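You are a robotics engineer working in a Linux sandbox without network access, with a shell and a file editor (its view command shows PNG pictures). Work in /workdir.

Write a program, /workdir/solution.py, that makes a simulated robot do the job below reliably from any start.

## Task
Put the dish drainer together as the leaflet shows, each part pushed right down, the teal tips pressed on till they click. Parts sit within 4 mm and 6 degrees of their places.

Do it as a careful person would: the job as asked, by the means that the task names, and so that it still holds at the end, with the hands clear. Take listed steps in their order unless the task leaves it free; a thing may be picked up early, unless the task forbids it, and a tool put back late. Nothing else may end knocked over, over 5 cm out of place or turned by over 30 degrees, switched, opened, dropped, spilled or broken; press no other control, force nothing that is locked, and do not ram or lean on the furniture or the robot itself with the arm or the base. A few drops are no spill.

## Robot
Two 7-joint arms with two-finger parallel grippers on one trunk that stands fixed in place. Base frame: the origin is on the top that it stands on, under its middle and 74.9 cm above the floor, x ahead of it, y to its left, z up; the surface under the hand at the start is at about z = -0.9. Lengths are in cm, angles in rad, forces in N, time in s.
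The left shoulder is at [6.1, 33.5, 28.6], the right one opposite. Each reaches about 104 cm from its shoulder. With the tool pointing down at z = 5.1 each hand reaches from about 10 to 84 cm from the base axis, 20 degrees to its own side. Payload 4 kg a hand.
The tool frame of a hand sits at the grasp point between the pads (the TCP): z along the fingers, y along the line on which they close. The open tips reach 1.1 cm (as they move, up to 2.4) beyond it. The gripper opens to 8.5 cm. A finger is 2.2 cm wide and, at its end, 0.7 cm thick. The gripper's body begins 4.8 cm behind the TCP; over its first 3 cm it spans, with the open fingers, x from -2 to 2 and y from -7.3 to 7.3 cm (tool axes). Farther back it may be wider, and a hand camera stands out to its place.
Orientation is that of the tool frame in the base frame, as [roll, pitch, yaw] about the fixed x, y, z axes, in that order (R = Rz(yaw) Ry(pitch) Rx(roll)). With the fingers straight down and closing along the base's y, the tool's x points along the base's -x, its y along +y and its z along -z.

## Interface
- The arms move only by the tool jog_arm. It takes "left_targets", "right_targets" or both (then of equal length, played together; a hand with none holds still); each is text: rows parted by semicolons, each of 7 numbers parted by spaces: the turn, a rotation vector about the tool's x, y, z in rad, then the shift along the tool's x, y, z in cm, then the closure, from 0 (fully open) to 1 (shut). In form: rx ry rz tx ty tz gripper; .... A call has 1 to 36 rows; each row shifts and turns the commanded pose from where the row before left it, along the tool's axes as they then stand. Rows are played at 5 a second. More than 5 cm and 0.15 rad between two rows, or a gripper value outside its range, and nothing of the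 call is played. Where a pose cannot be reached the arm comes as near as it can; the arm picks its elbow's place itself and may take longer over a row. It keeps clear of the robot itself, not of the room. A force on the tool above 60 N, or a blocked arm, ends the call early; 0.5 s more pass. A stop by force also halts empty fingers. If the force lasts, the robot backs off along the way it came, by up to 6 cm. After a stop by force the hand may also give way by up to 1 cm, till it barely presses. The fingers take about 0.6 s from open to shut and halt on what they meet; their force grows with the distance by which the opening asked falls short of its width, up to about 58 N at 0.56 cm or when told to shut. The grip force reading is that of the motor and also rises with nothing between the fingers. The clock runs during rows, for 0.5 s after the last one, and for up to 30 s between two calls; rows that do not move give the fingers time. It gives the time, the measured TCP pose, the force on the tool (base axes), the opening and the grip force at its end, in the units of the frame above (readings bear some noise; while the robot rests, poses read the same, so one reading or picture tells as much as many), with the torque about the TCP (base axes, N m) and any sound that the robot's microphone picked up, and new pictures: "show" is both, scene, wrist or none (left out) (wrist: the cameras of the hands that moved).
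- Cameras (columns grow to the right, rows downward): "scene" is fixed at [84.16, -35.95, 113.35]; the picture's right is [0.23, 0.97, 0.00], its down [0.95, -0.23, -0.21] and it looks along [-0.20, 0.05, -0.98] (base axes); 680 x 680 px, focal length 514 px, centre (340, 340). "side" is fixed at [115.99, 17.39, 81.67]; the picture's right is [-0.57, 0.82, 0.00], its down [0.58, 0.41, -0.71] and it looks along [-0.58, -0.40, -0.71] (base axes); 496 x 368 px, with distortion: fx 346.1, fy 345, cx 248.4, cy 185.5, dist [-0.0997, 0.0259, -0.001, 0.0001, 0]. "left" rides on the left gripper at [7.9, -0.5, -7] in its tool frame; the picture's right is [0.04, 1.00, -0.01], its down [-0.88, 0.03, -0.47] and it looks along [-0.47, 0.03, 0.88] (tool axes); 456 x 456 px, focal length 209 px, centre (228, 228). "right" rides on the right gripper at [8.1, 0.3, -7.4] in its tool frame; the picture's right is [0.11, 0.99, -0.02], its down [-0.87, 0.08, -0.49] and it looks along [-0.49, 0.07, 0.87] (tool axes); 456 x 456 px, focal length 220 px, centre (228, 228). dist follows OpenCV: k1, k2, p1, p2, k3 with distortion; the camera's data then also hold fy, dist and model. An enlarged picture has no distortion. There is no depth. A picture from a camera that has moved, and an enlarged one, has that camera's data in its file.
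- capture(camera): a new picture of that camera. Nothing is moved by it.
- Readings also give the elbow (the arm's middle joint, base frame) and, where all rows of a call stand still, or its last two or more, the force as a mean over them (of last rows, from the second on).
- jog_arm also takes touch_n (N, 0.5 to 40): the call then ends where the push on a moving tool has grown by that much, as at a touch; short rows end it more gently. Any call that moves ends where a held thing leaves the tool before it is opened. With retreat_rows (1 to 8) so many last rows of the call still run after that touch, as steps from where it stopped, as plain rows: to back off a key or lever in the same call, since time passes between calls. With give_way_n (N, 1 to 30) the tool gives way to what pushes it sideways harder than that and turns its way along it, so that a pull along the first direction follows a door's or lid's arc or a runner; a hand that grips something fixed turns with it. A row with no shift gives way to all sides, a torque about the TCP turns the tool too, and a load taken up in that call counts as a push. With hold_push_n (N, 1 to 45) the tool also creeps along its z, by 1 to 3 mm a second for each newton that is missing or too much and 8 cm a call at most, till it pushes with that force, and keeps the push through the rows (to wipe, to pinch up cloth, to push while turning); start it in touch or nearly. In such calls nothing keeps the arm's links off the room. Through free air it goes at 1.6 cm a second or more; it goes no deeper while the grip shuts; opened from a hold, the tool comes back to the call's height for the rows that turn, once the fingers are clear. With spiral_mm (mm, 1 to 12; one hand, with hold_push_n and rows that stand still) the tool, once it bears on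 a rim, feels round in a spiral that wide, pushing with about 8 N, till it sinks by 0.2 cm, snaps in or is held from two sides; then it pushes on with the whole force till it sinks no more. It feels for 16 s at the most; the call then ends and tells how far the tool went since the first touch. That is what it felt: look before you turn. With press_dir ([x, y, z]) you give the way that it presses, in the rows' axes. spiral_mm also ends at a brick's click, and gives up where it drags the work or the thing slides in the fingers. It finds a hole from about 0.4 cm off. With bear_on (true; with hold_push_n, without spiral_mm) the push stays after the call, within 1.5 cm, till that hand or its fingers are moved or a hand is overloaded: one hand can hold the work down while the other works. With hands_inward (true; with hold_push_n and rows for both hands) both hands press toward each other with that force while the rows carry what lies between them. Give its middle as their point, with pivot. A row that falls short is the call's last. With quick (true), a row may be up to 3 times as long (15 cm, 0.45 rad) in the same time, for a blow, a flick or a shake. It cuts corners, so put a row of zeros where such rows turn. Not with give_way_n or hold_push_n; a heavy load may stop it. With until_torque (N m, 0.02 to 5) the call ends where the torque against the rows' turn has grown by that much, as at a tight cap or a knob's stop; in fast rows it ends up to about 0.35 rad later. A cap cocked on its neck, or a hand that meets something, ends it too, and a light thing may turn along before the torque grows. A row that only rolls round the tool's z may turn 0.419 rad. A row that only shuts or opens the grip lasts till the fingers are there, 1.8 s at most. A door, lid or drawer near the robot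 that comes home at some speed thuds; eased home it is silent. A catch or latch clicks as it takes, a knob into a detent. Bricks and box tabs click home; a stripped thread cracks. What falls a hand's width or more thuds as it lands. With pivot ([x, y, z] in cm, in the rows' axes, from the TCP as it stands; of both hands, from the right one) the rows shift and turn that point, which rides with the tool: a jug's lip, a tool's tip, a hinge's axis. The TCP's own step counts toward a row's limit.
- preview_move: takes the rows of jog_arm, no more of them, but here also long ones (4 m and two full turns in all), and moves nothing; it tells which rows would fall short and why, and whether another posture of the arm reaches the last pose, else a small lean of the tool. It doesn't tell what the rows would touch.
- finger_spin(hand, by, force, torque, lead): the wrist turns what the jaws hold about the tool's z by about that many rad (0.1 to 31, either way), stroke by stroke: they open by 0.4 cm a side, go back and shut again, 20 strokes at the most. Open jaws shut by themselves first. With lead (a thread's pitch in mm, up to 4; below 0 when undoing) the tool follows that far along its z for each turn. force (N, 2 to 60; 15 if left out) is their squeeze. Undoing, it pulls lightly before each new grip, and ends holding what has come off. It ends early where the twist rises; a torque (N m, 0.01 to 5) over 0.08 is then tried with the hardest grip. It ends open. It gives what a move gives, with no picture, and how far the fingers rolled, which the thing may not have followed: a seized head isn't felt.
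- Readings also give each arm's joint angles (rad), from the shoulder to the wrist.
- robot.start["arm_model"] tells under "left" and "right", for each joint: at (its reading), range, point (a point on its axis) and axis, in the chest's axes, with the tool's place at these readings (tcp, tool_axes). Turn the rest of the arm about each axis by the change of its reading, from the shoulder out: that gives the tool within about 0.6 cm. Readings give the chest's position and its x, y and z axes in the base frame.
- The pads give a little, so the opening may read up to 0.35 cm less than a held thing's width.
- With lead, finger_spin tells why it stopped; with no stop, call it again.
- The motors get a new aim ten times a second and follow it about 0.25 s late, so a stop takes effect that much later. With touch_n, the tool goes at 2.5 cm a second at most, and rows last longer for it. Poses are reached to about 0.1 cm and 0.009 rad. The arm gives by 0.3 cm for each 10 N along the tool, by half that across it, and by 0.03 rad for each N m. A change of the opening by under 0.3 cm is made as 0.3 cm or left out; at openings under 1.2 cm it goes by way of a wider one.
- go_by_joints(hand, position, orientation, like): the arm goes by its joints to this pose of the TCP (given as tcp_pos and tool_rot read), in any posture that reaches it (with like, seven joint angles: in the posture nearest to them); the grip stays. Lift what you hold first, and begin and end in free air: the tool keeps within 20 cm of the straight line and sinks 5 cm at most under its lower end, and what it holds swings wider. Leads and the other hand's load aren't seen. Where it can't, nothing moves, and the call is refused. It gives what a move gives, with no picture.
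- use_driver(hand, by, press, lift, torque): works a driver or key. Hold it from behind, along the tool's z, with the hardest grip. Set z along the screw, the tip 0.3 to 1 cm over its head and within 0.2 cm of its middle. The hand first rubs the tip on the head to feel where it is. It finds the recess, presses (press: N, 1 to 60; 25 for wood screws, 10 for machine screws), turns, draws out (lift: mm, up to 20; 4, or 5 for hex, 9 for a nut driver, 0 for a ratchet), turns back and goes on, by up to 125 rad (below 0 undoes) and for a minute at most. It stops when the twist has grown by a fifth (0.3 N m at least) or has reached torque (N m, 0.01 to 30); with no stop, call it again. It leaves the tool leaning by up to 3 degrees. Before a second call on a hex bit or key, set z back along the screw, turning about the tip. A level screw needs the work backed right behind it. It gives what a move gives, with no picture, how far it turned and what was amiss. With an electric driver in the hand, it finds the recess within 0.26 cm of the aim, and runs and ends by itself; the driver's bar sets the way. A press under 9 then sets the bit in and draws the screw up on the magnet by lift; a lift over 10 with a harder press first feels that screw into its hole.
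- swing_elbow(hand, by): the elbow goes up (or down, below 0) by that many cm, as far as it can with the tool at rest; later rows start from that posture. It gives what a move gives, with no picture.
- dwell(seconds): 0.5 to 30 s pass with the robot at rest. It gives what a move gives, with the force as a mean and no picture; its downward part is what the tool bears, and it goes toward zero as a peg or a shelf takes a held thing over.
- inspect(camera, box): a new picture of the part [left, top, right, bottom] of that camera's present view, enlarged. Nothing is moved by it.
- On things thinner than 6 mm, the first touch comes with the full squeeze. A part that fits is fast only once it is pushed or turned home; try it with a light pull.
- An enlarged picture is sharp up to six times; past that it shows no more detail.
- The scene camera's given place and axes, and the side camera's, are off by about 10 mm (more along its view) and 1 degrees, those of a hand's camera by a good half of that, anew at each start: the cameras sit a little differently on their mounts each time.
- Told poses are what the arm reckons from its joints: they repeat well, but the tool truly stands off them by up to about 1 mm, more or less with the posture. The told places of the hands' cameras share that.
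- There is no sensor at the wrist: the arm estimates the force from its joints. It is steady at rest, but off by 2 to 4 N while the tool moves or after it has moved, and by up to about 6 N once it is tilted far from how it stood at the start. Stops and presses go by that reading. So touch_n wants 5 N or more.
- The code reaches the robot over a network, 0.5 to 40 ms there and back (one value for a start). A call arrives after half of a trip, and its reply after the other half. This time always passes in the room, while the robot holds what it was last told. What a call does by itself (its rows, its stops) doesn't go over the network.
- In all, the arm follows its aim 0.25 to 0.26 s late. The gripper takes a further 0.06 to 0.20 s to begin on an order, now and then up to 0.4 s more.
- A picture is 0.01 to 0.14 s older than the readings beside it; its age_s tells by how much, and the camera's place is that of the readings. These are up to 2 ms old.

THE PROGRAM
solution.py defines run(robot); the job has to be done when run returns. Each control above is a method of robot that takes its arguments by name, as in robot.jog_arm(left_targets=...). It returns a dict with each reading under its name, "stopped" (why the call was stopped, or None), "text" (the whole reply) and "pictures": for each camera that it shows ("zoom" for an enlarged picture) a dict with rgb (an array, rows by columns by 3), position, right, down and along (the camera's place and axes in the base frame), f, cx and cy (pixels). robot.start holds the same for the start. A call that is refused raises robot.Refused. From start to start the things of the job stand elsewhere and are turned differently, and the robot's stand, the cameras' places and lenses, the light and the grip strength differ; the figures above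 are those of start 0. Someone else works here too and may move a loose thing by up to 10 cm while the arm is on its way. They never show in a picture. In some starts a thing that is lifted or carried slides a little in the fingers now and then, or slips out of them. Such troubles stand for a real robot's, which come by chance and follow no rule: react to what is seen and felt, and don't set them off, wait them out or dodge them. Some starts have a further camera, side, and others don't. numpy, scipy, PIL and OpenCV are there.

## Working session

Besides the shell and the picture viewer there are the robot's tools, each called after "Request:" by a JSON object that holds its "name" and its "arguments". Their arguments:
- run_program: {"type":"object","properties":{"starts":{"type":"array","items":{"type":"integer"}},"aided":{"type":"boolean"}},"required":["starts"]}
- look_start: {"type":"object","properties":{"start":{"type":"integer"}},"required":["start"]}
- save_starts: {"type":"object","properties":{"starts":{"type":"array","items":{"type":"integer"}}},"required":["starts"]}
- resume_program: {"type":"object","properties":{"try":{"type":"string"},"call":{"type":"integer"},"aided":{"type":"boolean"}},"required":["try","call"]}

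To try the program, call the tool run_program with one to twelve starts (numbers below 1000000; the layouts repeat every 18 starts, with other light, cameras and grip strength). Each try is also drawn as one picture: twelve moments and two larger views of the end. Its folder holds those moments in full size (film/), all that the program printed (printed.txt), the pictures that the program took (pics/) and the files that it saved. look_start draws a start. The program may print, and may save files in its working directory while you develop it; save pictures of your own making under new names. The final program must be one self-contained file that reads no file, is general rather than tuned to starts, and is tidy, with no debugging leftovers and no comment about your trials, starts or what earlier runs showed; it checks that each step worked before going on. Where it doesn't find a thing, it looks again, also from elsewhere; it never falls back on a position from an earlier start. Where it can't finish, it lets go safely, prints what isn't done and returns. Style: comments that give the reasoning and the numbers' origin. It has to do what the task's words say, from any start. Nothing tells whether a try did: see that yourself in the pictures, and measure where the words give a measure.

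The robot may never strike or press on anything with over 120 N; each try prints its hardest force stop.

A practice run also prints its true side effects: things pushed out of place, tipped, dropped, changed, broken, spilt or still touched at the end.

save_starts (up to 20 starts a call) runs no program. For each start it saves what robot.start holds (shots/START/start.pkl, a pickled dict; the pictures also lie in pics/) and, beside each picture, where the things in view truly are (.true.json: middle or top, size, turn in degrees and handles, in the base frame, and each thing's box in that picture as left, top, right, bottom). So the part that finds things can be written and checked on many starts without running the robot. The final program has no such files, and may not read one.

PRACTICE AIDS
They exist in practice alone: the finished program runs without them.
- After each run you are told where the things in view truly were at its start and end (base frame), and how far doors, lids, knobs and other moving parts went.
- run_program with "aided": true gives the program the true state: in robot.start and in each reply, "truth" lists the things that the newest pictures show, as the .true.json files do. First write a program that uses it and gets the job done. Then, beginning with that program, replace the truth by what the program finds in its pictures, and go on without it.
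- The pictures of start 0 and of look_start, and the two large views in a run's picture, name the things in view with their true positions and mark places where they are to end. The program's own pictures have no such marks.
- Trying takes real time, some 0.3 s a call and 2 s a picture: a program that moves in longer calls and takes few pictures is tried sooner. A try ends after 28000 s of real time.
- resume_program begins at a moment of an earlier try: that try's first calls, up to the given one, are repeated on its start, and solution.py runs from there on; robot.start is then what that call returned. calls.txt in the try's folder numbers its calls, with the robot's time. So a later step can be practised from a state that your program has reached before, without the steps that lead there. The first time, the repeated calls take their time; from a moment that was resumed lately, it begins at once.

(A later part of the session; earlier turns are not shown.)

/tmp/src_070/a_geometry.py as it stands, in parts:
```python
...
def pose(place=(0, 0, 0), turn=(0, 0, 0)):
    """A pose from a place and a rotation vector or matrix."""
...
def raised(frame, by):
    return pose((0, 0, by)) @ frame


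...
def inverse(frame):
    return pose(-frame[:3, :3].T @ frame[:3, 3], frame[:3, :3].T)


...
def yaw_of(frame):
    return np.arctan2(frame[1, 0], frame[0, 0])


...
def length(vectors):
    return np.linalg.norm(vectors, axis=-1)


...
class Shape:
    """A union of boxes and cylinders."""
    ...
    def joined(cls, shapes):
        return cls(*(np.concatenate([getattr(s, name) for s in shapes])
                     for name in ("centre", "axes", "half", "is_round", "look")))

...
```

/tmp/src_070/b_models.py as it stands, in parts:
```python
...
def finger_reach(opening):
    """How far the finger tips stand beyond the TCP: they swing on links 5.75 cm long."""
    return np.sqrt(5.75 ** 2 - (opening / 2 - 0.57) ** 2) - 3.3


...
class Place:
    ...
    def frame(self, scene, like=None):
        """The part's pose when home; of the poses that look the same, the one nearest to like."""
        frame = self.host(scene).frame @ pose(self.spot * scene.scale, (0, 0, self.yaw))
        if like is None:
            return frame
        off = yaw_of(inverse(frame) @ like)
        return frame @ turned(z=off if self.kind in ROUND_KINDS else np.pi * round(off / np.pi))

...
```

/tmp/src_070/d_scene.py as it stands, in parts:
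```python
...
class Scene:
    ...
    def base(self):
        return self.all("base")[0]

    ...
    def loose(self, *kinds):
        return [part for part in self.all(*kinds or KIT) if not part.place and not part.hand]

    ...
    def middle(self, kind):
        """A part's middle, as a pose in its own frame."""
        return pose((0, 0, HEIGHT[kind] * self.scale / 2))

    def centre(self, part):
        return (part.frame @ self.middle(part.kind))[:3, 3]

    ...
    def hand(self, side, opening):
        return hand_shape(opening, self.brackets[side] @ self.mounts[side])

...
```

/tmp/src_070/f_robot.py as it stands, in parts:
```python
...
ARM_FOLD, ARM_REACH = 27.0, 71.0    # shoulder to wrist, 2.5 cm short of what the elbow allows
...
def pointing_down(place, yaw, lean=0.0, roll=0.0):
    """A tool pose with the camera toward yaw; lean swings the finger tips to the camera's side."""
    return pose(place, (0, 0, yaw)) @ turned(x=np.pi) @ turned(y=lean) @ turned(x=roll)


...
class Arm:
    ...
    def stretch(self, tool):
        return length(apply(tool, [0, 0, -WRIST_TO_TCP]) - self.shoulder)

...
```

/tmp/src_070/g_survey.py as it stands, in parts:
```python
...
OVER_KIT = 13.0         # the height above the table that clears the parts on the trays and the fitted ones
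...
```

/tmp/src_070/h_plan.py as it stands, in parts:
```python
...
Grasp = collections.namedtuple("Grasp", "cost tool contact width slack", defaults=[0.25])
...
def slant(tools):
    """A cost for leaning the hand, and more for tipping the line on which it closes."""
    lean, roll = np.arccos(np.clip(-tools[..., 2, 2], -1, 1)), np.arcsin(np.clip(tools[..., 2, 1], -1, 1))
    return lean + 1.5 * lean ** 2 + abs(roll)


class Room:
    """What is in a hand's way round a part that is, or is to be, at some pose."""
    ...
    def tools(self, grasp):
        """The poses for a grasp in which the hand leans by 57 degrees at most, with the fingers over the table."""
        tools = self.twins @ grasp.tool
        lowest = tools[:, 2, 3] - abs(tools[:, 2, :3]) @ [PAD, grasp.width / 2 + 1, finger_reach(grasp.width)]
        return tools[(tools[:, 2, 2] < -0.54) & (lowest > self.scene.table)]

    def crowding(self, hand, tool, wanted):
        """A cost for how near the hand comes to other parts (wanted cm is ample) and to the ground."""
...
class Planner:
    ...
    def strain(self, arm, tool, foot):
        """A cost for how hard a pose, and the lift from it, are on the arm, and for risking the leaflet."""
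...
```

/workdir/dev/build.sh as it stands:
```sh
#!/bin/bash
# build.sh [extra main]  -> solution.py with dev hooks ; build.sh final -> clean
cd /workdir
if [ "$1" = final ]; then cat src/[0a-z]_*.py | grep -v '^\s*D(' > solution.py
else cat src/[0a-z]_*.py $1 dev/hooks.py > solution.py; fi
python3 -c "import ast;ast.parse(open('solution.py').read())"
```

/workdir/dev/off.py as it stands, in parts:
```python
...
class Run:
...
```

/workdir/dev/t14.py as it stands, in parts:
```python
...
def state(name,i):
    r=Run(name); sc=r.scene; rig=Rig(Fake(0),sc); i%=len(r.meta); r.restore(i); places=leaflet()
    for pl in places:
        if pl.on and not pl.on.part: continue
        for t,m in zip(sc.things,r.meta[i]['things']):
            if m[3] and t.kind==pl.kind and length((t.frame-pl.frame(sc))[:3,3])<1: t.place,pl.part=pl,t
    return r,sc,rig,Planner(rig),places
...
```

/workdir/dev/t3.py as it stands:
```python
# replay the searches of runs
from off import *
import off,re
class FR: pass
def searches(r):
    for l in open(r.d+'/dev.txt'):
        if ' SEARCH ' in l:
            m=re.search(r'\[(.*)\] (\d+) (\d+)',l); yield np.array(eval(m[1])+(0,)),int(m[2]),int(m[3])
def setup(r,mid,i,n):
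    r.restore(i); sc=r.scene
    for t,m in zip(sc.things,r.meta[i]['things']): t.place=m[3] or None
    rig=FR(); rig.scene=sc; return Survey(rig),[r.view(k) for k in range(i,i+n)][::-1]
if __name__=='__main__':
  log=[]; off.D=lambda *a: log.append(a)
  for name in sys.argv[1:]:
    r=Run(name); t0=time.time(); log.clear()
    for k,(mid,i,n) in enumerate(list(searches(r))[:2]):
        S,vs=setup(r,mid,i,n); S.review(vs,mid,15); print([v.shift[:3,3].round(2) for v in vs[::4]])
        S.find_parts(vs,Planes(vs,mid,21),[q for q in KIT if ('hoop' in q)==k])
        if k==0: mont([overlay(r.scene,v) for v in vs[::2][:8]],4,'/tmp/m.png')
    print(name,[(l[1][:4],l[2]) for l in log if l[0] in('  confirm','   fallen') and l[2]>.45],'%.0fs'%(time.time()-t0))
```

```bash
cd /workdir; sed -n 331,560p src/i_job.py; cat dev/t14.py
```

```text
            arm.move(raised(home, height))
            clicks = self.rig.clicks
            short = self.press(arm, home, place, gripped=True)
            fast = not is_tip or self.rig.clicks > clicks
            # A tip that has slipped in the pads and sprung back up is off its peg's middle, and would topple.
            sprung = not fast and short < min(CLICKED, (arm.tool - home)[2, 3] - 0.3)
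            # A tip rests on its peg until it clicks; the other parts have to be well past their mouths.
            if short < height - HOVER + (0.2 if is_tip else -0.5) and not sprung:
                return fast
            D("  RETRY")
            arm.move(raised(home, height), pace=0.5)
        raise Trouble(f"the {place.kind} does not go in")

    def both_views(self, points, finest=None):
        """Pictures from both hands. The worker's comes first, so that fits go by its reckoning."""
        return [view for arm in (self.worker, self.rig.other(self.worker))
                for view in self.rig.look(arm.side, points, 3, finest)]

    def watch_base(self):
        """Follow the base with both cameras; if it is not at its place, over their whole fields."""
        if not (self.survey.follow_base(self.both_views(self.points(self.scene.base)))
                or self.survey.follow_base(self.both_views(None, finest=0.13))):
            self.doubt = self.scene.base.frame[:3, 3]
            raise Trouble("the base is no longer where it was")

    def home_tool(self, place):
        """The tool pose that has the held part at home."""
        part = self.held.part
        return place.frame(self.scene, self.rig.frame_of(part)) @ inverse(part.frame)

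    def sight(self, place):
        """Measure the part in the hand and its place in the same two pictures, so that most errors cancel."""
        scene, part, host = self.scene, self.held.part, place.host(self.scene)
        points = np.r_[self.points(part), [raised(place.frame(scene), place.depth - 2)[:3, 3]]]
        views = self.both_views(points)
        contact, believed = pose(self.held.grasp.contact), part.frame

        def play(slide, swivel):    # between flat pads a part mostly slides and swivels
            return np.array([slide, 0.03, slide, 0.02, swivel, 0.01]), inverse(part.frame) @ contact

        def fit_all(reaches, hunt=()):
            free = {host: leeway(0.2, 0.05, 0.02, 0.02), scene.base: leeway(0.3, 0.05, 1e-4, 0.01),
                    part: play(0.2, 0.06)}
            return scene.fit(free, views, reaches, sway=0.1, hunt=hunt)

        result = fit_all([0.4] + FROM_NEAR, [part])
        # It may have slid by more than a fit can follow. So it is tried all over the pads, and
        # another pose wins if it shows clearly more edges.
        fits = [(evidence(*result[part]) + 3 + 0.05 * result[part][1], part.frame)]
        slips = [pose((x, 0, z), (0, swivel, 0))
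                 for x, z, swivel in itertools.product((-1, 0, 1), (-1.6, -0.8, 0, 0.8), (-0.17, 0.17))]
        if "hoop" in part.kind:     # two newtons at its feet roll it round the pinched bar or leg
            wire = believed[:3, 2 if abs((inverse(believed) @ contact)[0, 3]) > HOOP_TOP + 0.5 else 0]
            slips += [turned(*roll * wire) for roll in np.arange(-0.62, 0.63, 0.04)]
        for slip in slips:
            part.frame = about(contact, slip) @ believed
            fits.append((evidence(*scene.fit({part: play(0.35, 0.12)}, views, [0.2], hunt=[part])[part]), part.frame))
        part.frame = max(fits, key=lambda fit: fit[0])[1]
        if part.frame is not fits[0][1]:
            D("  SLID", result[part], fits[0][0], max(fit[0] for fit in fits))
            result = fit_all(FROM_NEAR)
        D("  sight", len(views), self.worker.opening, *["%s %.2f/%d" % (t.kind, *result[t]) for t in result], (inverse(contact) @ part.frame @ inverse(believed) @ contact)[:3, 3].round(2), turn_of(part.frame @ inverse(believed)))
        if result[host][0] < FOUND * showing(host):
            self.doubt = host.frame[:3, 3]
            raise Trouble(f"the {host.kind} is not seen where it was")
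        if result[part][0] < (HOOP_SEEN if "hoop" in part.kind else FOUND):
            part.frame = believed
            raise Trouble(f"the {part.kind} is not seen in the hand")

    def press(self, arm, home, place, gripped):
        """Come down onto the work and push ever harder, till it is home or the pads slip.

        Returns how far the tool stays above the home pose.
        """
        clicks, is_tip, has_divider = self.rig.clicks, place.kind == "tip", gripped and place.kind == "divider"
        # The divider needs its whole push before it is in far enough to be let go; its flat faces hold well.
        most = self.hold if gripped and not has_divider else TAMPED
        # A tip is so short that it cocks easily. It is spared the jolt of a stop by touch, and gets finer steps.
        start, step = (min((arm.aim - home)[2, 3], place.depth), 2.5) if is_tip else (-1.5, 7)
        short = arm.lower(raised(home, start), pace=0.3) + start
        slipped = CLICKED if is_tip and gripped else min(short, 0) - 0.5
        D("  touch %.2f" % short, (arm.tool - home)[:3, 3], arm.reading("force"))
        for _ in range(40):
            # While the work yields, the force asked must not run ahead of the one that is felt.
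            arm.bear(min(np.clip(arm.reading("force")[2] + 1, 0, arm.push) + step, most))
            last, short = short, (arm.tool - home)[2, 3]
            D("  push %.0f" % arm.push, (arm.tool - home)[:3, 3], arm.reading("force"), arm.opening, turn_of(arm.tool @ inverse(home)))
            if is_tip:
                over = self.rig.clicks > clicks or arm.push > LIGHT_PUSH and short > place.depth + 0.2
                if gripped and short < slipped and not over:
                    self.hold = max(min(arm.reading("force")[2], arm.push) - 5, LIGHT_PUSH)
            else:
                over = gripped and arm.push > FIRM and short < 0.12
            stalled = arm.push == most and short > last - 0.1
            if stalled and has_divider and short > 0.5:
                stalled = not arm.sway(place.frame(self.scene)[:3, 1])
            if over or stalled or not arm.push or short < slipped:
                break
        # Only a loose tip is let go with no push; below 5 N the force reading's error can draw a light fit up again.
        arm.ease(0 if is_tip and self.rig.clicks == clicks else 5)
        D("  ease %.1f" % arm.push, (arm.tool - home)[:3, 3], arm.reading("force"))
        if self.held and not self.holding():
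            raise Trouble(f"the {place.kind} has left the fingers")
        return short

    def let_go(self):
        """Open the fingers a little and draw them back along themselves."""
        arm, part = self.held.arm, self.held.part
        part.frame, part.hand = self.rig.frame_of(part), None
        arm.grip(max(self.held.grasp.width, arm.opening) + LET_GO)
        self.held, self.doubt = None, part.frame[:3, 3]     # until it has been seen there
        arm.move(before(arm.aim, 0), before(arm.aim, 1.3), pace=1.1)
        arm.move(arm.within_reach(raised(self.planner.lifted(arm.aim), 2.5)), pace=3)
        arm.grip(WIDE)

    def tamp(self, part, place):
        """Press a part that is not fully home on its top with the finger tips. Returns as insert does."""
        scene = self.scene
        opening = 4.6 * scene.scale if part.kind == "holder" else 0     # one finger on each long wall
        ways = []
        for lean in np.arange(-6, 7) * 0.05:    # a leaning hand reaches farther, but bears on the top's edge
            top = pointing_down((0, 0, HEIGHT[part.kind] * scene.scale + 0.3 + 0.5 * abs(lean)), np.pi / 2, lean)
            ways.append(Grasp(30 * abs(lean), top @ pose((0, 0, -finger_reach(opening))), UP, opening))
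        plan = self.planner.plan([part], place.frame(scene), ways=ways)
        D("=== TAMP", (self.places + [place]).index(place), part.kind, plan and plan.arm.side, plan and plan.grasp.cost)
        if not plan:
            raise Trouble(f"the top of the {part.kind} cannot be reached")
        self.engage(plan, place)
        self.reach_for(plan.arm, plan.goal @ plan.put)
        self.post_watcher(plan, place)
        self.check(part, place, -1)
        arm, clicks, home = plan.arm, self.rig.clicks, raised(place.frame(scene) @ plan.put, -0.3)
        if part.kind in ("divider", *ROUND_KINDS) and tilt_of(part.frame) * HEIGHT[part.kind] > 0.2:
            self.straighten(arm, part, place)
        # A hoop is also pressed at both ends of its flat top, since a leg that is down takes half of the push.
        ends = [pose(place.frame(scene)[:3, 0] * x * scene.scale) @ home for x in (-HOOP_TOP, HOOP_TOP)]
        if self.rig.clicks == clicks:
            for spot in [home] + [end for end in ends if "hoop" in part.kind and arm.reaches(end)]:
                self.poise(arm, spot, opening)
                self.press(arm, spot, place, gripped=False)
        arm.move(raised(self.planner.lifted(arm.aim), 2.5), pace=2)
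        arm.grip(WIDE)
        return place.kind != "tip" or self.rig.clicks > clicks

    def poise(self, arm, tool, opening):
        """Bring the empty hand to above a pose. Closing fingers reach farther down, so they get room for that."""
        arm.move(raised(self.planner.lifted(arm.aim), 2), raised(self.planner.lifted(tool), 2))
        arm.move(opening=opening, rest=3)
        arm.move(self.planner.lifted(tool), pace=1, rest=1)

    def straighten(self, arm, part, place):
        """Pinch a part that stands askew from the side toward which it leans, and push it down so held."""
        scene, goal = self.scene, place.frame(self.scene)
        (*_, level), _, width, _ = pinches(part.kind)[0][0]
        leaning = part.frame[:2, 2] if part.kind in ROUND_KINDS else goal[:2, 1]
        outward = arm.bearing(goal[:3, 3])
        home = pointing_down(goal[:3, 3] + (level * scene.scale + finger_reach(width) - DEPTHS[part.kind][0]) * UP,
                             outward + wrap(2 * (np.arctan2(*leaning[::-1]) - outward) + np.pi) / 2)
        if not arm.reaches(home):
            return
        D("=== STRAIGHTEN", tilt_of(part.frame))
        self.poise(arm, home, 4)
        if arm.lower(raised(home, place.height(scene, part.frame))) < 0.3:
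            arm.grip(0)
            self.press(arm, home, place, gripped=True)
            arm.grip(4)
        arm.move(self.planner.lifted(home), pace=1.1)

    def seating(self, part, place, views):
        """How high a part stands in its place, 1 cm off its axis; infinitely, if it is not seen there."""
        scene = self.scene
        share = self.survey.fit_seated(part, place, views)[0]
        D("  CHECK %.2f" % share, 0, (inverse(place.frame(scene, part.frame)) @ part.frame @ scene.middle(part.kind) - scene.middle(part.kind))[:3, 3], "tilt %.3f" % tilt_of(part.frame), part.kind, "base", scene.base.frame[:3, 3])
        # Half of the divider's edges are lost against the holder's dark inside.
        least = FOUND / 2 if part.kind == "divider" else HOOP_SEEN if "hoop" in part.kind else FOUND
        seen = share > least and place.holds(scene, part.frame)
        return place.height(scene, part.frame) + tilt_of(part.frame) if seen else np.inf

    def check(self, part, place, allowed):
        """See that a part stands in its place, and count it as fitted if it is no higher than allowed."""
        scene = self.scene
        high = np.clip(place.height(scene, part.frame), 0, place.depth)
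        self.watch_base()
        part.frame = raised(place.frame(scene, part.frame), high)
        high = self.seating(part, place, self.both_views(self.points(part)))
        if high == np.inf:
            self.doubt, host = part.frame[:3, 3], place.host(scene)
            if host.kind == "holder" and self.seating(host, place.on, self.both_views(self.points(host))) > 0.35:
                place.on.reopen()   # its own fit is light, and gives way first
            raise Trouble(f"the {part.kind} does not stand in its place")
        self.doubt = None
        if high < allowed:
            part.frame, part.place, place.part = place.frame(scene, part.frame), place, part

    # ---- Putting a part down

    def set_down(self, tool):
        """Lower the held part onto the table, where the tool has about this pose, and let go."""
        arm = self.held.arm
        self.carry(arm, tool)
        short = arm.lower(raised(tool, 1))
        if short < 0.3:
            short = arm.lower(raised(tool, -1.5), pace=0.15) - 1.5
        D("  set down", short)
        arm.move(raised(arm.aim, 0.2), pace=0.2)    # takes the touch's push off
        self.let_go()

    def put_aside(self):
        """Put the held part on a free spot just as it is held, to take it afresh or to give up."""
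        plan, self.worker = self.held, None
        self.lift(plan.arm)
        spot = self.survey.free_spot(plan.arm)
        turn = pointing_down(spot, plan.arm.bearing(spot)) @ plan.part.frame
        self.set_down(plan.arm.within_reach(self.planner.resting(plan.part, spot, turn) @ inverse(plan.part.frame)))


def run(robot):
    """Do the job; however it ends, leave the hands empty and clear, and tell what is not done."""
    job = Job(robot)
    try:
        job.assemble()
    except Trouble as trouble:
        print(f"Giving up, as {trouble}.")
    finally:
        job.finish()
# planner state at a view of a run
from t3 import *
class Fake:
    Refused=Exception
    def __init__(s,i): s.start=load(i)
def state(name,i):
    r=Run(name); sc=r.scene; rig=Rig(Fake(0),sc); i%=len(r.meta); r.restore(i); places=leaflet()
    for pl in places:
        if pl.on and not pl.on.part: continue
        for t,m in zip(sc.things,r.meta[i]['things']):
            if m[3] and t.kind==pl.kind and length((t.frame-pl.frame(sc))[:3,3])<1: t.place,pl.part=pl,t
    return r,sc,rig,Planner(rig),places
if __name__=='__main__':
  for name,i in (('016_start31',-1),('016_start29',300)):
    r,sc,rig,P,places=state(name,i)
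    part=min(sc.loose('tip'),key=lambda t:length((t.frame-sc.base.frame)[:3,3])); L=inverse(sc.base.frame)@part.frame
    print(name,sc.centre(part),(L@sc.middle('tip'))[:3,3]/sc.scale,L[:3,2]); room=Room(sc,part,part.frame); print('covered',room.covered)
    out=[]
    for g in grasps('tip',sc.scale,True):
        for tool in room.tools(g):
            for gap in (.8,.5,.3):
                c=room.crowding(sc.hand('right',g.width+2*gap),tool,1.0)
                if c<np.inf: out.append((round(g.cost+c+slant(tool),1),round(c,1),gap,g.contact.round(1).tolist(),(inverse(sc.base.frame)@tool)[:3,2].round(2).tolist(),[round(P.strain(a,tool,room.foot),1) for a in rig.arms.values()]))
    print(len(out)); [print(o) for o in sorted(out)[:6]]
```

Request:
{"name": "save_starts", "arguments": {"starts": [130]}}

```text
shots/130: start.pkl, pics/000_scene.true.json, pics/000_right.true.json, pics/000_left.true.json, pics/000_side.true.json
```

```bash
cd /workdir; cat runs/070_start130/printed.txt | tail -20 | cut -c1-160; grep -n "DROPPED\|TROUBLE\|REMOVAL\|RELAY\|=== PLAN" runs/070_start130/dev.txt | tail -50 | cut -c1-170; cat dev/see2.py
```

```text
Trying anew, as the right arm stopped in row 5 (right hand): the held thing left the tool; the commanded pose is now the measured one.
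Trying anew, as the tall hoop is no longer where it was.
Trying anew, as the left arm stopped in row 9 (left hand): the held thing left the tool; the commanded pose is now the measured one.
Trying anew, as no tip was found that can be taken.
Trying anew, as no tip was found that can be taken.
Trying anew, as no tip was found that can be taken.
Trying anew, as no tip was found that can be taken.
Trying anew, as no tip was found that can be taken.
Trying anew, as no tip was found that can be taken.
Trying anew, as no tip was found that can be taken.
Trying anew, as no tip was found that can be taken.
Trying anew, as no tip was found that can be taken.
Trying anew, as no tip was found that can be taken.
Trying anew, as no tip was found that can be taken.
Giving up, as a tip could not be fitted.
Not fitted: 2 x tip
317:1137.0 #747 === PLAN 11 peg left cost 0.4 at [69.528 20.124  0.092] lean 0.16 0.16 open 2.8 [0.   0.   1.15]
332:1176.1 #782 === PLAN 12 tip right cost 1.6 at [53.291 20.635  0.091] lean 0.16 0.16 open 3.4 [0.    0.    2.142]
352:1239.4 #825 === PLAN 13 tip right cost 2.0 at [57.96  21.707  0.094] lean 0.31 0.31 open 3.4 [0.    0.    2.142]
373:1294.8 #867 === PLAN 14 tip left cost 1.7 at [63.529 24.924  0.088] lean 0.16 0.16 open 3.4 [0.    0.    2.142]
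379:1326.3 #882 TROUBLE the left arm stopped in row 9 (left hand): the held thing left the tool; the commanded pose is now the measured one
380:1327.2 #883   DROPPED at [65.57  6.87 16.27]
389:1347.6 #909   RELAY 0
390:1378.5 #911   RELAY 1
391:1396.4 #915   REMOVAL tip
392:1396.4 #915 TROUBLE no tip was found that can be taken
395:1436.2 #941   RELAY 0
396:1443.7 #943   RELAY 1
397:1461.5 #947   REMOVAL tip
398:1461.5 #947 TROUBLE no tip was found that can be taken
401:1503.0 #973   RELAY 0
402:1511.4 #975   RELAY 1
403:1531.0 #979   REMOVAL tip
404:1531.0 #979 TROUBLE no tip was found that can be taken
407:1575.1 #1005   RELAY 0
408:1583.8 #1007   RELAY 1
409:1603.7 #1011   REMOVAL tip
410:1603.7 #1011 TROUBLE no tip was found that can be taken
413:1649.6 #1037   RELAY 0
414:1657.9 #1039   RELAY 1
415:1676.7 #1043   REMOVAL tip
416:1676.7 #1043 TROUBLE no tip was found that can be taken
419:1720.6 #1069   RELAY 0
420:1729.1 #1071   RELAY 1
421:1748.6 #1075   REMOVAL tip
422:1748.6 #1075 TROUBLE no tip was found that can be taken
425:1793.3 #1101   RELAY 0
426:1801.6 #1103   RELAY 1
427:1821.2 #1107   REMOVAL tip
428:1821.2 #1107 TROUBLE no tip was found that can be taken
431:1866.8 #1133   RELAY 0
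432:1875.2 #1135   RELAY 1
433:1894.7 #1139   REMOVAL tip
434:1894.7 #1139 TROUBLE no tip was found that can be taken
437:1939.7 #1165   RELAY 0
438:1948.2 #1167   RELAY 1
439:1967.7 #1171   REMOVAL tip
440:1967.7 #1171 TROUBLE no tip was found that can be taken
443:2013.7 #1197   RELAY 0
444:2022.1 #1199   RELAY 1
445:2041.9 #1203   REMOVAL tip
446:2041.9 #1203 TROUBLE no tip was found that can be taken
449:2086.7 #1229   RELAY 0
450:2095.3 #1231   RELAY 1
451:2115.1 #1235   REMOVAL tip
452:2115.1 #1235 TROUBLE no tip was found that can be taken
import sys; sys.path.insert(0,'/workdir/dev')
from off import *
r=Run(sys.argv[1]); ims=[]
for c in sys.argv[2:]:
  for v in r.views(int(c),int(c)):
    r.restore(v.n); ims.append(overlay(r.scene,v,None,1.2))
mont(ims,min(4,len(ims)),'/tmp/m.png')
```

```bash
cd /workdir; sed -n 1,181p src/b_models.py
```

```text
# --------------------------------------------------------------------------
# The kit and the hand. The measures were taken from enlarged pictures and are
# given for a base 30 cm long; the whole kit shares one scale, found at run time.
# Each thing's origin is in the middle of its foot, with z up.
# --------------------------------------------------------------------------

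FLOOR = 1.4                                         # the base's inner floor, which all parts stand on
HOOP_XS = [-12.8 + 2.8 * i for i in range(6)]       # its six pairs of hoop sockets
HOOP_Y, HOOP_SPAN = 3.0, 4.0                        # their middle line and half span
HOOP_TOP, WIRE = 2.4, 0.4                           # half of a hoop's flat top, and its wire's radius
PEG_XS, PEG_Y = [-12.0 + 5.5 * i for i in range(4)], -6.6
SEAT_X, SEAT_Y = 10.0, 3.0                          # the frame that takes the holder
STAND = 5.53, -7.0                                  # the slot for the divider on its tray
HOLDER_FLOOR, PEG_SHOULDER, TRAY_FLOOR = 0.4, 8.5, 0.5
HEIGHT = {"low hoop": 6.9, "tall hoop": 10.4, "holder": 8.5, "divider": 10.55, "peg": 9.35, "tip": 1.8}

KIT = {"holder": 1, "tall hoop": 3, "low hoop": 3, "divider": 1, "peg": 4, "tip": 4}    # most telling first
TRAYS = ("hoop tray", "peg tray")
FLAT_KINDS = ("base", *TRAYS)
TEAL_KINDS = ("holder", "low hoop", "tip")
ROUND_KINDS = ("peg", "tip")


def _socket(x, y, foot, top, bore, outer, look):
    """A sleeve; its dark bore begins under a chamfer 1.2 mm deep."""
    return [rod((x, y, foot), (x, y, top), outer, look), rod((x, y, foot), (x, y, top - 0.12), bore, HOLE)]


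def _walls(x, y, half_x, half_y, thick, foot, top, look):
    return [wall for s in (-1, 1) for wall in (
        box((x - half_x, y + s * half_y, foot), (x + half_x, y + s * (half_y - thick), top), look),
        box((x + s * half_x, y - half_y + thick, foot), (x + s * (half_x - thick), y + half_y - thick, top), look))]


def _base():
    """A slab with a rim, the holder's frame, and the sockets for hoops and pegs."""
    solids = [box((-15, -10, 0), (15, 10, FLOOR), LIGHT)]
    solids += _walls(0, 0, 14.97, 9.97, 0.4, FLOOR, 1.87, LIGHT)
    solids += _walls(SEAT_X, SEAT_Y, 3.15, 4.85, 0.28, FLOOR, 2.56, LIGHT)
    for x, side in itertools.product(HOOP_XS, (-1, 1)):
        solids += _socket(x, HOOP_Y + side * HOOP_SPAN, FLOOR, 3.0, 0.42, 0.8, LIGHT)
    for x in PEG_XS:
        solids += _socket(x, PEG_Y, FLOOR, 3.2, 0.62, 1.0, LIGHT)
    return solids


def _tray():
    return [box((-10.4, -11.2, 0), (10.4, 11.2, TRAY_FLOOR), WOOD), *_walls(0, 0, 10.6, 11.37, 0.47, 0, 1.42, WOOD)]


def _hoop_tray():
    return _tray() + [solid for x in (-6.22, 0, 6.22) for y in (-9.32, -1.32, 1.32, 9.32)
                      for solid in _socket(x, y, TRAY_FLOOR, 2.2, 0.4, 0.8, WOOD)]


def _peg_tray():
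    stand = _walls(*STAND, 3.05, 0.67, 0.42, TRAY_FLOOR, 2.35, WOOD)
    return _tray() + stand + [solid for y in (-7.5, -2.5, 2.5, 7.5)
                              for solid in _socket(-7.03, y, TRAY_FLOOR, 2.15, 0.62, 1.02, WOOD)]


def _hoop(height, look):
    """A wire arch in the x-z plane, its bends made of four straight pieces each."""
    bend, angle = HOOP_SPAN - HOOP_TOP, np.linspace(0, np.pi / 2, 5)
    corner = np.c_[HOOP_TOP + bend * np.cos(angle), 0 * angle, height - WIRE - bend + bend * np.sin(angle)]
    line = np.r_[[[HOOP_SPAN, 0, 0]], corner, corner[::-1] * [-1, 1, 1], [[-HOOP_SPAN, 0, 0]]]
    return [rod(start, end, WIRE, look) for start, end in zip(line, line[1:])]


def _holder():
    """An open box, with a pair of ribs in each long wall to guide the divider."""
    ribs = [box((s * 2.52, t * 0.26, HOLDER_FLOOR), (s * 2.12, t * 0.53, 7.83), TEAL)
            for s in (-1, 1) for t in (-1, 1)]
    return (_walls(0, 0, 2.8, 4.5, 0.28, 0, HEIGHT["holder"], TEAL) + ribs
            + [box((-2.52, -4.22, 0), (2.52, 4.22, HOLDER_FLOOR), TEAL)])


SHAPES = {kind: Shape.of(solids) for kind, solids in {
    "base": _base(),
    "hoop tray": _hoop_tray(),
    "peg tray": _peg_tray(),
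    "low hoop": _hoop(HEIGHT["low hoop"], TEAL),
    "tall hoop": _hoop(HEIGHT["tall hoop"], BLACK),
    "holder": _holder(),
    "divider": [box((-2.45, -0.2, 0), (2.45, 0.2, 8.2), BLACK),
                box((-1.37, -0.2, 8.2), (1.37, 0.2, HEIGHT["divider"]), BLACK)],
    "peg": [rod((0, 0, 0), (0, 0, PEG_SHOULDER), 0.6, BLACK),
            rod((0, 0, PEG_SHOULDER), (0, 0, HEIGHT["peg"]), 0.39, BLACK)],
    "tip": [rod((0, 0, 0), (0, 0, 1.4), 0.85, TEAL), rod((0, 0, 0.85), (0, 0, 0.05), 0.45, HOLE),
            rod((0, 0, 1.4), (0, 0, HEIGHT["tip"]), 0.5, TEAL)],
    # The wide open finger tips in the tool frame: black rubber on a grey plate.
    "pads": [box((-1.1, s * inner, -2.64), (1.1, s * outer, 1.11), look)
             for s in (-1, 1) for inner, outer, look in ((4.265, 4.465, BLACK), (4.465, 5.0, LIGHT))],
}.items()}


def finger_reach(opening):
    """How far the finger tips stand beyond the TCP: they swing on links 5.75 cm long."""
    return np.sqrt(5.75 ** 2 - (opening / 2 - 0.57) ** 2) - 3.3


def hand_shape(opening, camera):
    """Gripper, cameras and wrist in the tool frame; camera is the hand camera's pose in it."""
    pad, tip = opening / 2, finger_reach(opening)
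    swing = np.arcsin(3.7 / 5.75) - np.arcsin((pad - 0.57) / 5.75)
    knuckle = np.array([0, pad + 0.75, tip - 4.45])
    outer = knuckle + [0, 1.8, -0.65]
    crank = apply(pose((0, 3.06, -8.35), (swing, 0, 0)), [0, 3.15, -0.41])
    solids = []
    for s in (np.array([1, 1, 1]), np.array([1, -1, 1])):
        solids += [box(s * [-1.1, pad, tip - 3.75], s * [1.1, pad + 0.8, tip], ROUGH),
                   box(s * [-0.8, pad + 0.5, tip - 4.4], s * [0.8, pad + 1.45, tip - 0.6], ROUGH),
                   rod(s * [0, 1.32, -7.75], s * (knuckle + [0, 0, 0.5]), 0.65, ROUGH, 1.95),
                   rod(s * knuckle, s * (outer + [0, 0.5, -0.2]), 0.65, ROUGH, 1.5),
                   rod(s * outer, s * (crank + 0.12 * (crank - outer)), 0.65, ROUGH, 1.6)]
    housing = apply(camera, [[0, 0, -0.2], [0, 0, -3.2]])
    return Shape.of(solids + [
        box((-1.6, -2.8, -8.5), (1.6, 2.8, -4.8), ROUGH),           # palm
        rod((0, 0, -8.3), (0, 0, -31), 3.9, ROUGH),                 # body and wrist
        rod(*housing, 1.6, ROUGH, 1.6),
        rod(housing[1], (3, 0, -11), 0.8, ROUGH),                   # the camera's bracket
        box((3, -4.8, -15.8), (8.2, 4.8, -12), ROUGH),              # sensor head above it
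        box((-5.7, -2.5, -10.5), (-3, 2.5, -6.4), ROUGH)])          # box on the far side


class Thing:
    """A part of the kit, the base or a tray, where it is believed to be."""

    def __init__(self, kind, frame):
        self.kind, self.frame = kind, frame
        self.hand = None    # while a hand holds it, frame is relative to that hand's tool
        self.place = None   # the Place it sits in, once it is fitted


class Place:
    """Where a part belongs: on the base, on the part in another place, or on a tray. It goes in by depth."""

    def __init__(self, kind, spot, yaw, depth, on=None, tray=None):
        self.kind, self.spot, self.yaw, self.depth, self.on, self.tray = kind, np.array(spot), yaw, depth, on, tray
        self.part, self.tried, self.tamped = None, False, False

    def host(self, scene):
        return self.on.part if self.on else self.tray or scene.base

    def frame(self, scene, like=None):
        """The part's pose when home; of the poses that look the same, the one nearest to like."""
        frame = self.host(scene).frame @ pose(self.spot * scene.scale, (0, 0, self.yaw))
        if like is None:
            return frame
        off = yaw_of(inverse(frame) @ like)
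        return frame @ turned(z=off if self.kind in ROUND_KINDS else np.pi * round(off / np.pi))

    def height(self, scene, frame):
        return (frame - self.frame(scene))[2, 3]

    def reopen(self):
        """Count its part as loose again."""
        self.part.place = None
        self.part = None

    def holds(self, scene, frame, askew=None):
        """Whether a part at this pose is in this place or on its mouth; a tip can jam at 30 degrees."""
        off, askew = inverse(self.frame(scene, frame)) @ frame, askew or (0.7 if self.kind == "tip" else 0.2)
        return (length(off[:2, 3]) < 0.5 and -0.5 < off[2, 3] < self.depth * scene.scale + 0.3
                and length(turn_of(off)) < askew)


def leaflet():
    """The places in the order of the leaflet's steps 2 to 7 (step 1 is the base itself).

    The hoops are fitted from the holder's end outward, which leaves one side of each free.
    """
    hoops = [Place("low hoop" if i >= 3 else "tall hoop", (HOOP_XS[i], HOOP_Y, FLOOR), np.pi / 2, 1.6)
             for i in (5, 4, 3, 2, 1, 0)]
    holder = Place("holder", (SEAT_X, SEAT_Y, FLOOR), 0, 1.16)
    divider = Place("divider", (0, 0, HOLDER_FLOOR), 0, 7.43, holder)
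    pegs = [Place("peg", (x, PEG_Y, FLOOR), 0, 1.8) for x in PEG_XS]
    tips = [Place("tip", (0, 0, PEG_SHOULDER), 0, 0.85, peg) for peg in pegs]
    return [*hoops, holder, divider, *pegs, *tips]
```

```bash
cd /workdir/dev; cat > t130.py <<'E'
from t14 import *
r=Run('070_start130'); idx=[i for i,m in enumerate(r.meta) if 905<=m['call']<=941]; print([(i,r.meta[i]['call'],r.meta[i]['camera']) for i in idx])
r,sc,rig,P,places=state('070_start130',idx[-1])
part=min(sc.loose('tip'),key=lambda t:length((t.frame-sc.base.frame)[:3,3])); L=inverse(sc.base.frame)@part.frame
print(sc.scale, sc.base.frame[:3,3], yaw_of(sc.base.frame), sc.centre(part),(L@sc.middle('tip'))[:3,3]/sc.scale,L[:3,2])
E
python3 t130.py 2>&1 | cut -c1-900; python3 see2.py 070_start130 934 935 936 937 938 939 940
```

```text
[(419, 906, 'left'), (420, 907, 'left'), (421, 908, 'left'), (422, 909, 'left'), (423, 911, 'left'), (424, 915, 'right'), (425, 918, 'left'), (426, 919, 'left'), (427, 920, 'left'), (428, 921, 'left'), (429, 923, 'left'), (430, 924, 'left'), (431, 925, 'left'), (432, 926, 'left'), (433, 928, 'left'), (434, 929, 'left'), (435, 930, 'left'), (436, 931, 'left'), (437, 933, 'left'), (438, 934, 'left'), (439, 935, 'left'), (440, 936, 'left'), (441, 938, 'left'), (442, 939, 'left'), (443, 940, 'left'), (444, 941, 'left')]
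1.0337359071423755 [60.443 -4.119 -0.4  ] 1.7417501785399978 [68.198  1.496  1.926] [ 4.075 -8.316  2.256] [ 0.954 -0.299  0.001]
```

View /tmp/m.png

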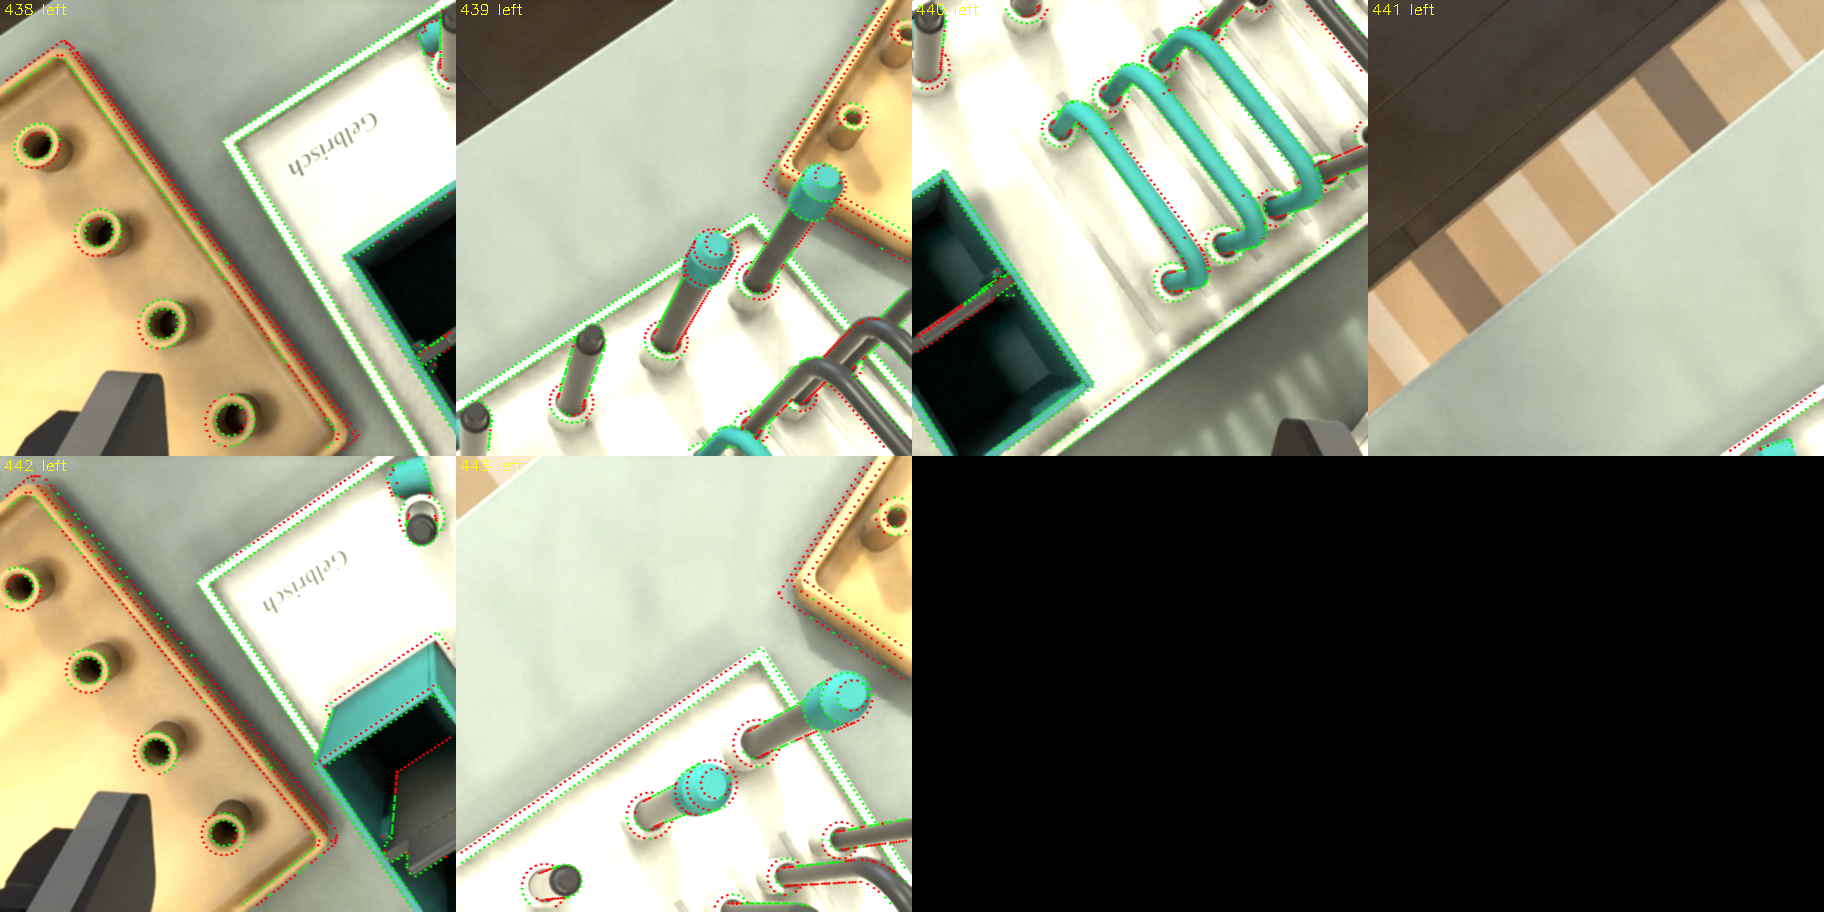

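```bash
cd /workdir/dev; cat >> t130.py <<'E'
import time
lying=part.frame; middle,width=sc.middle('tip'),2.0*sc.scale
part.frame=pose(sc.centre(part))@inverse(middle)
room=Room(sc,part,part.frame); out=[]; t0=time.time()
hands={(s,g):Shape.joined([sc.hand(s,width+2*g),sc.hand(s,width)]) for s in ('left','right') for g in (.5,.3)}
for lean,aside,depth in itertools.product(np.arange(-5,6)*0.1,np.arange(-2,3)*.42,(.6,.3,0)):
    contact=np.array([aside,0,finger_reach(width)-depth])
    g=Grasp(2*abs(aside)+4*(.6-depth),middle@pointing_down((0,0,-.1),0,lean)@pose(-contact),contact,width,.45)
    for tool in room.tools(g):
        for gap in (.5,.3):
            c=room.crowding(hands['left',gap],tool,1.0)
            if c<np.inf:
                out.append((round(g.cost+c+slant(tool),1),round(c,1),gap,round(lean,1),round(aside,2),depth,(inverse(sc.base.frame)@tool)[:3,1].round(2).tolist(),[round(P.strain(a,tool,room.foot),1) for a in rig.arms.values()],[round(a.stretch(raised(tool,sc.table+OVER_KIT*sc.scale-room.foot)),1) for a in rig.arms.values()]))
print(len(out),time.time()-t0,ARM_REACH); [print(o) for o in sorted(out)[:8]]
print('reachable'); [print(o) for o in sorted(o for o in out if min(o[-2])<99)[:12]]
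E
python3 t130.py 2>&1 | tail -n +2 | cut -c1-200; cat resume.py
```

```text
1.0337359071423755 [60.443 -4.119 -0.4  ] 1.7417501785399978 [68.198  1.496  1.926] [ 4.075 -8.316  2.256] [ 0.954 -0.299  0.001]
12 2.9832353591918945 71.0
(6.6, 2.4, 0.3, 0.1, 0.84, 0, [1.0, 0.09, 0.0], [inf, inf], [75.2, 77.4])
(6.6, 2.4, 0.5, 0.1, 0.84, 0, [1.0, 0.09, 0.0], [inf, inf], [75.2, 77.4])
(8.6, 5.3, 0.3, 0.1, 0.42, 0, [1.0, 0.09, 0.0], [inf, inf], [74.9, 77.0])
(8.6, 5.3, 0.5, 0.1, 0.42, 0, [1.0, 0.09, 0.0], [inf, inf], [74.9, 77.0])
(8.8, 5.5, 0.3, -0.1, -0.42, 0, [-1.0, -0.09, -0.0], [inf, inf], [74.9, 77.0])
(8.8, 5.5, 0.5, -0.1, -0.42, 0, [-1.0, -0.09, -0.0], [inf, inf], [74.9, 77.0])
(9.2, 5.0, 0.3, 0.1, 0.84, 0, [0.94, 0.35, 0.0], [inf, inf], [74.4, 77.5])
(9.2, 5.0, 0.5, 0.1, 0.84, 0, [0.94, 0.35, 0.0], [inf, inf], [74.4, 77.5])
reachable
# resume.py RUN:CALL ... [extra.py] -> builds solution.py that can go on from any of these moments
from off import *
import zlib,base64,subprocess
S=[]; extra=''
for a in sys.argv[1:]:
    if a.endswith('.py'): extra+=open(a).read(); continue
    name,c=a.split(':'); r=Run(name); c=int(c); st=load(r.start)
    st['pictures']={k:dict(p,rgb=np.zeros_like(p['rgb'])) for k,p in st['pictures'].items() if k in('left','right')}
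    m=next((m for m in r.meta if m['call']>c),r.meta[-1])
    S.append(dict(key=r.calls[c-1][2].get('left_tcp_pos') or next(x[2]['left_tcp_pos'] for x in r.calls[c-1::-1] if 'left_tcp_pos' in x[2]),start=st,mounts=m['mounts'],scale=m['scale'],things=m['things'],
        last=next(x[2] for x in r.calls[c-1::-1] if 'left_tcp_pos' in x[2])))
open('/tmp/main.py','w').write('''
import zlib,base64,pickle
_S=pickle.loads(zlib.decompress(base64.b64decode(%r)))
class _Proxy:
    def __init__(s,r,start): s.r,s.start=r,start
    def __getattr__(s,n): return getattr(s.r,n)
def run(robot):
    now=robot.dwell(seconds=0.5)
    s=min(_S,key=lambda s:length(np.array(s['key'])-now['left_tcp_pos']))
    job=Job(_Proxy(robot,s['start'])); rig,sc=job.rig,job.scene; rig.state.update(now)
    for arm in rig.arms.values(): arm.aim=arm.tool; arm.asked_opening=min(arm.opening,WIDE)
    sc.mounts.update(s['mounts']); sc.scale=s['scale']; sc.things=[Thing(k,f) for k,f,h,p in s['things']]
    for pl in sc.places:
        if pl.on and not pl.on.part: continue
        for t,m in zip(sc.things,s['things']):
            if m[3] and t.kind==pl.kind and length((t.frame-pl.frame(sc))[:3,3])<1: t.place,pl.part=pl,t
    job.survey.begin=lambda: None; next(p for p in sc.places if not p.part).tried=True
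    try: job.assemble()
    except Trouble as trouble: print(f"Giving up, as {trouble}.")
    finally: job.finish()
'''%base64.b64encode(zlib.compress(pickle.dumps(S)))+extra)
subprocess.run(['bash','/workdir/dev/build.sh','/tmp/main.py'])
```

```bash
cd /workdir; nproc; grep -n "DROPPED\|TROUBLE\|REMOVAL\|=== PLAN" runs/070_start117/dev.txt | sed -n 1,60p | cut -c1-170; cd dev; python3 see2.py 070_start117 255 256 257 258
```

```text
2
54: 160.0 #122 === PLAN 0 low hoop right cost 0.1 at [ 44.655 -31.977   0.121] lean 0.00 0.00 open 2.4 [0.    0.    0.747]
69: 214.2 #158 === PLAN 1 low hoop right cost 1.3 at [ 53.726 -29.717   0.117] lean 0.22 0.22 open 2.4 [0.    0.    1.447]
83: 257.3 #192 === PLAN 2 low hoop right cost 2.3 at [ 44.337 -19.45    0.116] lean 0.16 0.16 open 1.8 [0.    0.    1.447]
88: 274.9 #204 TROUBLE the right arm stopped in row 10 (right hand): the held thing left the tool; the commanded pose is now the measured one
89: 275.8 #205   DROPPED at [46.93 -1.46 20.52]
106: 343.0 #237   REMOVAL low hoop
107: 343.0 #237 TROUBLE no low hoop was found that can be taken
112: 406.2 #268   REMOVAL low hoop
113: 406.2 #268 TROUBLE no low hoop was found that can be taken
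118: 470.6 #300   REMOVAL low hoop
119: 470.6 #300 TROUBLE no low hoop was found that can be taken
124: 534.9 #331   REMOVAL low hoop
125: 534.9 #331 TROUBLE no low hoop was found that can be taken
130: 600.2 #363   REMOVAL low hoop
131: 600.2 #363 TROUBLE no low hoop was found that can be taken
136: 664.6 #394   REMOVAL low hoop
137: 664.6 #394 TROUBLE no low hoop was found that can be taken
142: 726.1 #426   REMOVAL low hoop
143: 726.1 #426 TROUBLE no low hoop was found that can be taken
148: 788.6 #457   REMOVAL low hoop
149: 788.6 #457 TROUBLE no low hoop was found that can be taken
154: 856.7 #489   REMOVAL low hoop
155: 856.7 #489 TROUBLE no low hoop was found that can be taken
160: 920.5 #520   REMOVAL low hoop
161: 920.5 #520 TROUBLE no low hoop was found that can be taken
164: 957.4 #546 === PLAN 2 low hoop left cost 7.4 at [46.962  0.704  1.85 ] lean 0.11 0.16 open 1.8 [0.    0.    1.947]
179:1014.5 #582 === PLAN 3 tall hoop right cost 0.1 at [ 42.338 -24.275   0.122] lean 0.00 0.00 open 2.4 [0.    0.    0.747]
196:1071.0 #621 === PLAN 4 tall hoop right cost 0.1 at [ 55.469 -25.132   0.123] lean 0.00 0.00 open 2.4 [0.    0.    0.747]
198:1075.7 #623 TROUBLE the tall hoop is no longer where it was
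220:1094.3 #649 === PLAN 4 tall hoop right cost 5.4 at [ 53.213 -24.251   0.246] lean 0.49 0.94 open 2.4 [0.964 0.    2.311]
237:1181.3 #687 === PLAN 5 tall hoop left cost 7.9 at [ 53.889 -17.974   1.12 ] lean 0.79 0.86 open 1.8 [0.    0.    1.947]
252:1245.1 #724 === PLAN 6 holder left cost 0.0 at [50.439 37.697  0.118] lean 0.00 0.00 open 7.1 [0.    0.    0.521]
268:1297.8 #761 === PLAN 7 divider left cost 0.3 at [61.812 37.764  0.125] lean 0.01 0.00 open 2.0 [0.    0.    1.038]
285:1347.0 #798 === PLAN 8 peg left cost 0.1 at [52.531 24.94   0.126] lean 0.00 0.00 open 2.8 [0.   0.   1.15]
301:1389.6 #834 === PLAN 9 peg left cost 0.0 at [44.115 28.903  0.126] lean 0.00 0.00 open 2.8 [0.   0.   1.15]
315:1427.6 #868 === PLAN 10 peg left cost 0.0 at [55.981 27.421  0.128] lean 0.00 0.00 open 2.8 [0.   0.   1.15]
329:1463.8 #902 === PLAN 11 peg left cost 0.0 at [59.957 26.918  0.128] lean 0.00 0.00 open 2.8 [0.   0.   1.15]
343:1499.8 #936 === PLAN 12 tip left cost 0.3 at [55.787 30.521  0.122] lean 0.00 0.00 open 3.3 [0.    0.    1.844]
360:1541.4 #973 === PLAN 13 tip left cost 0.3 at [60.457 31.531  0.122] lean 0.00 0.00 open 3.3 [0.    0.    1.844]
363:1551.3 #979 TROUBLE the tip is no longer where it was
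368:1571.8 #1007 === PLAN 13 tip left cost 0.4 at [47.389 33.102  0.115] lean 0.00 0.00 open 3.3 [0.    0.    1.844]
385:1620.7 #1044 === PLAN 14 tip left cost 0.4 at [52.979 29.275  0.116] lean 0.00 0.00 open 3.3 [0.    0.    1.844]
401:1660.7 #1080 === PLAN 15 tip left cost 0.6 at [57.257 35.525  0.05 ] lean 0.00 0.00 open 3.3 [0.    0.    2.144]
```

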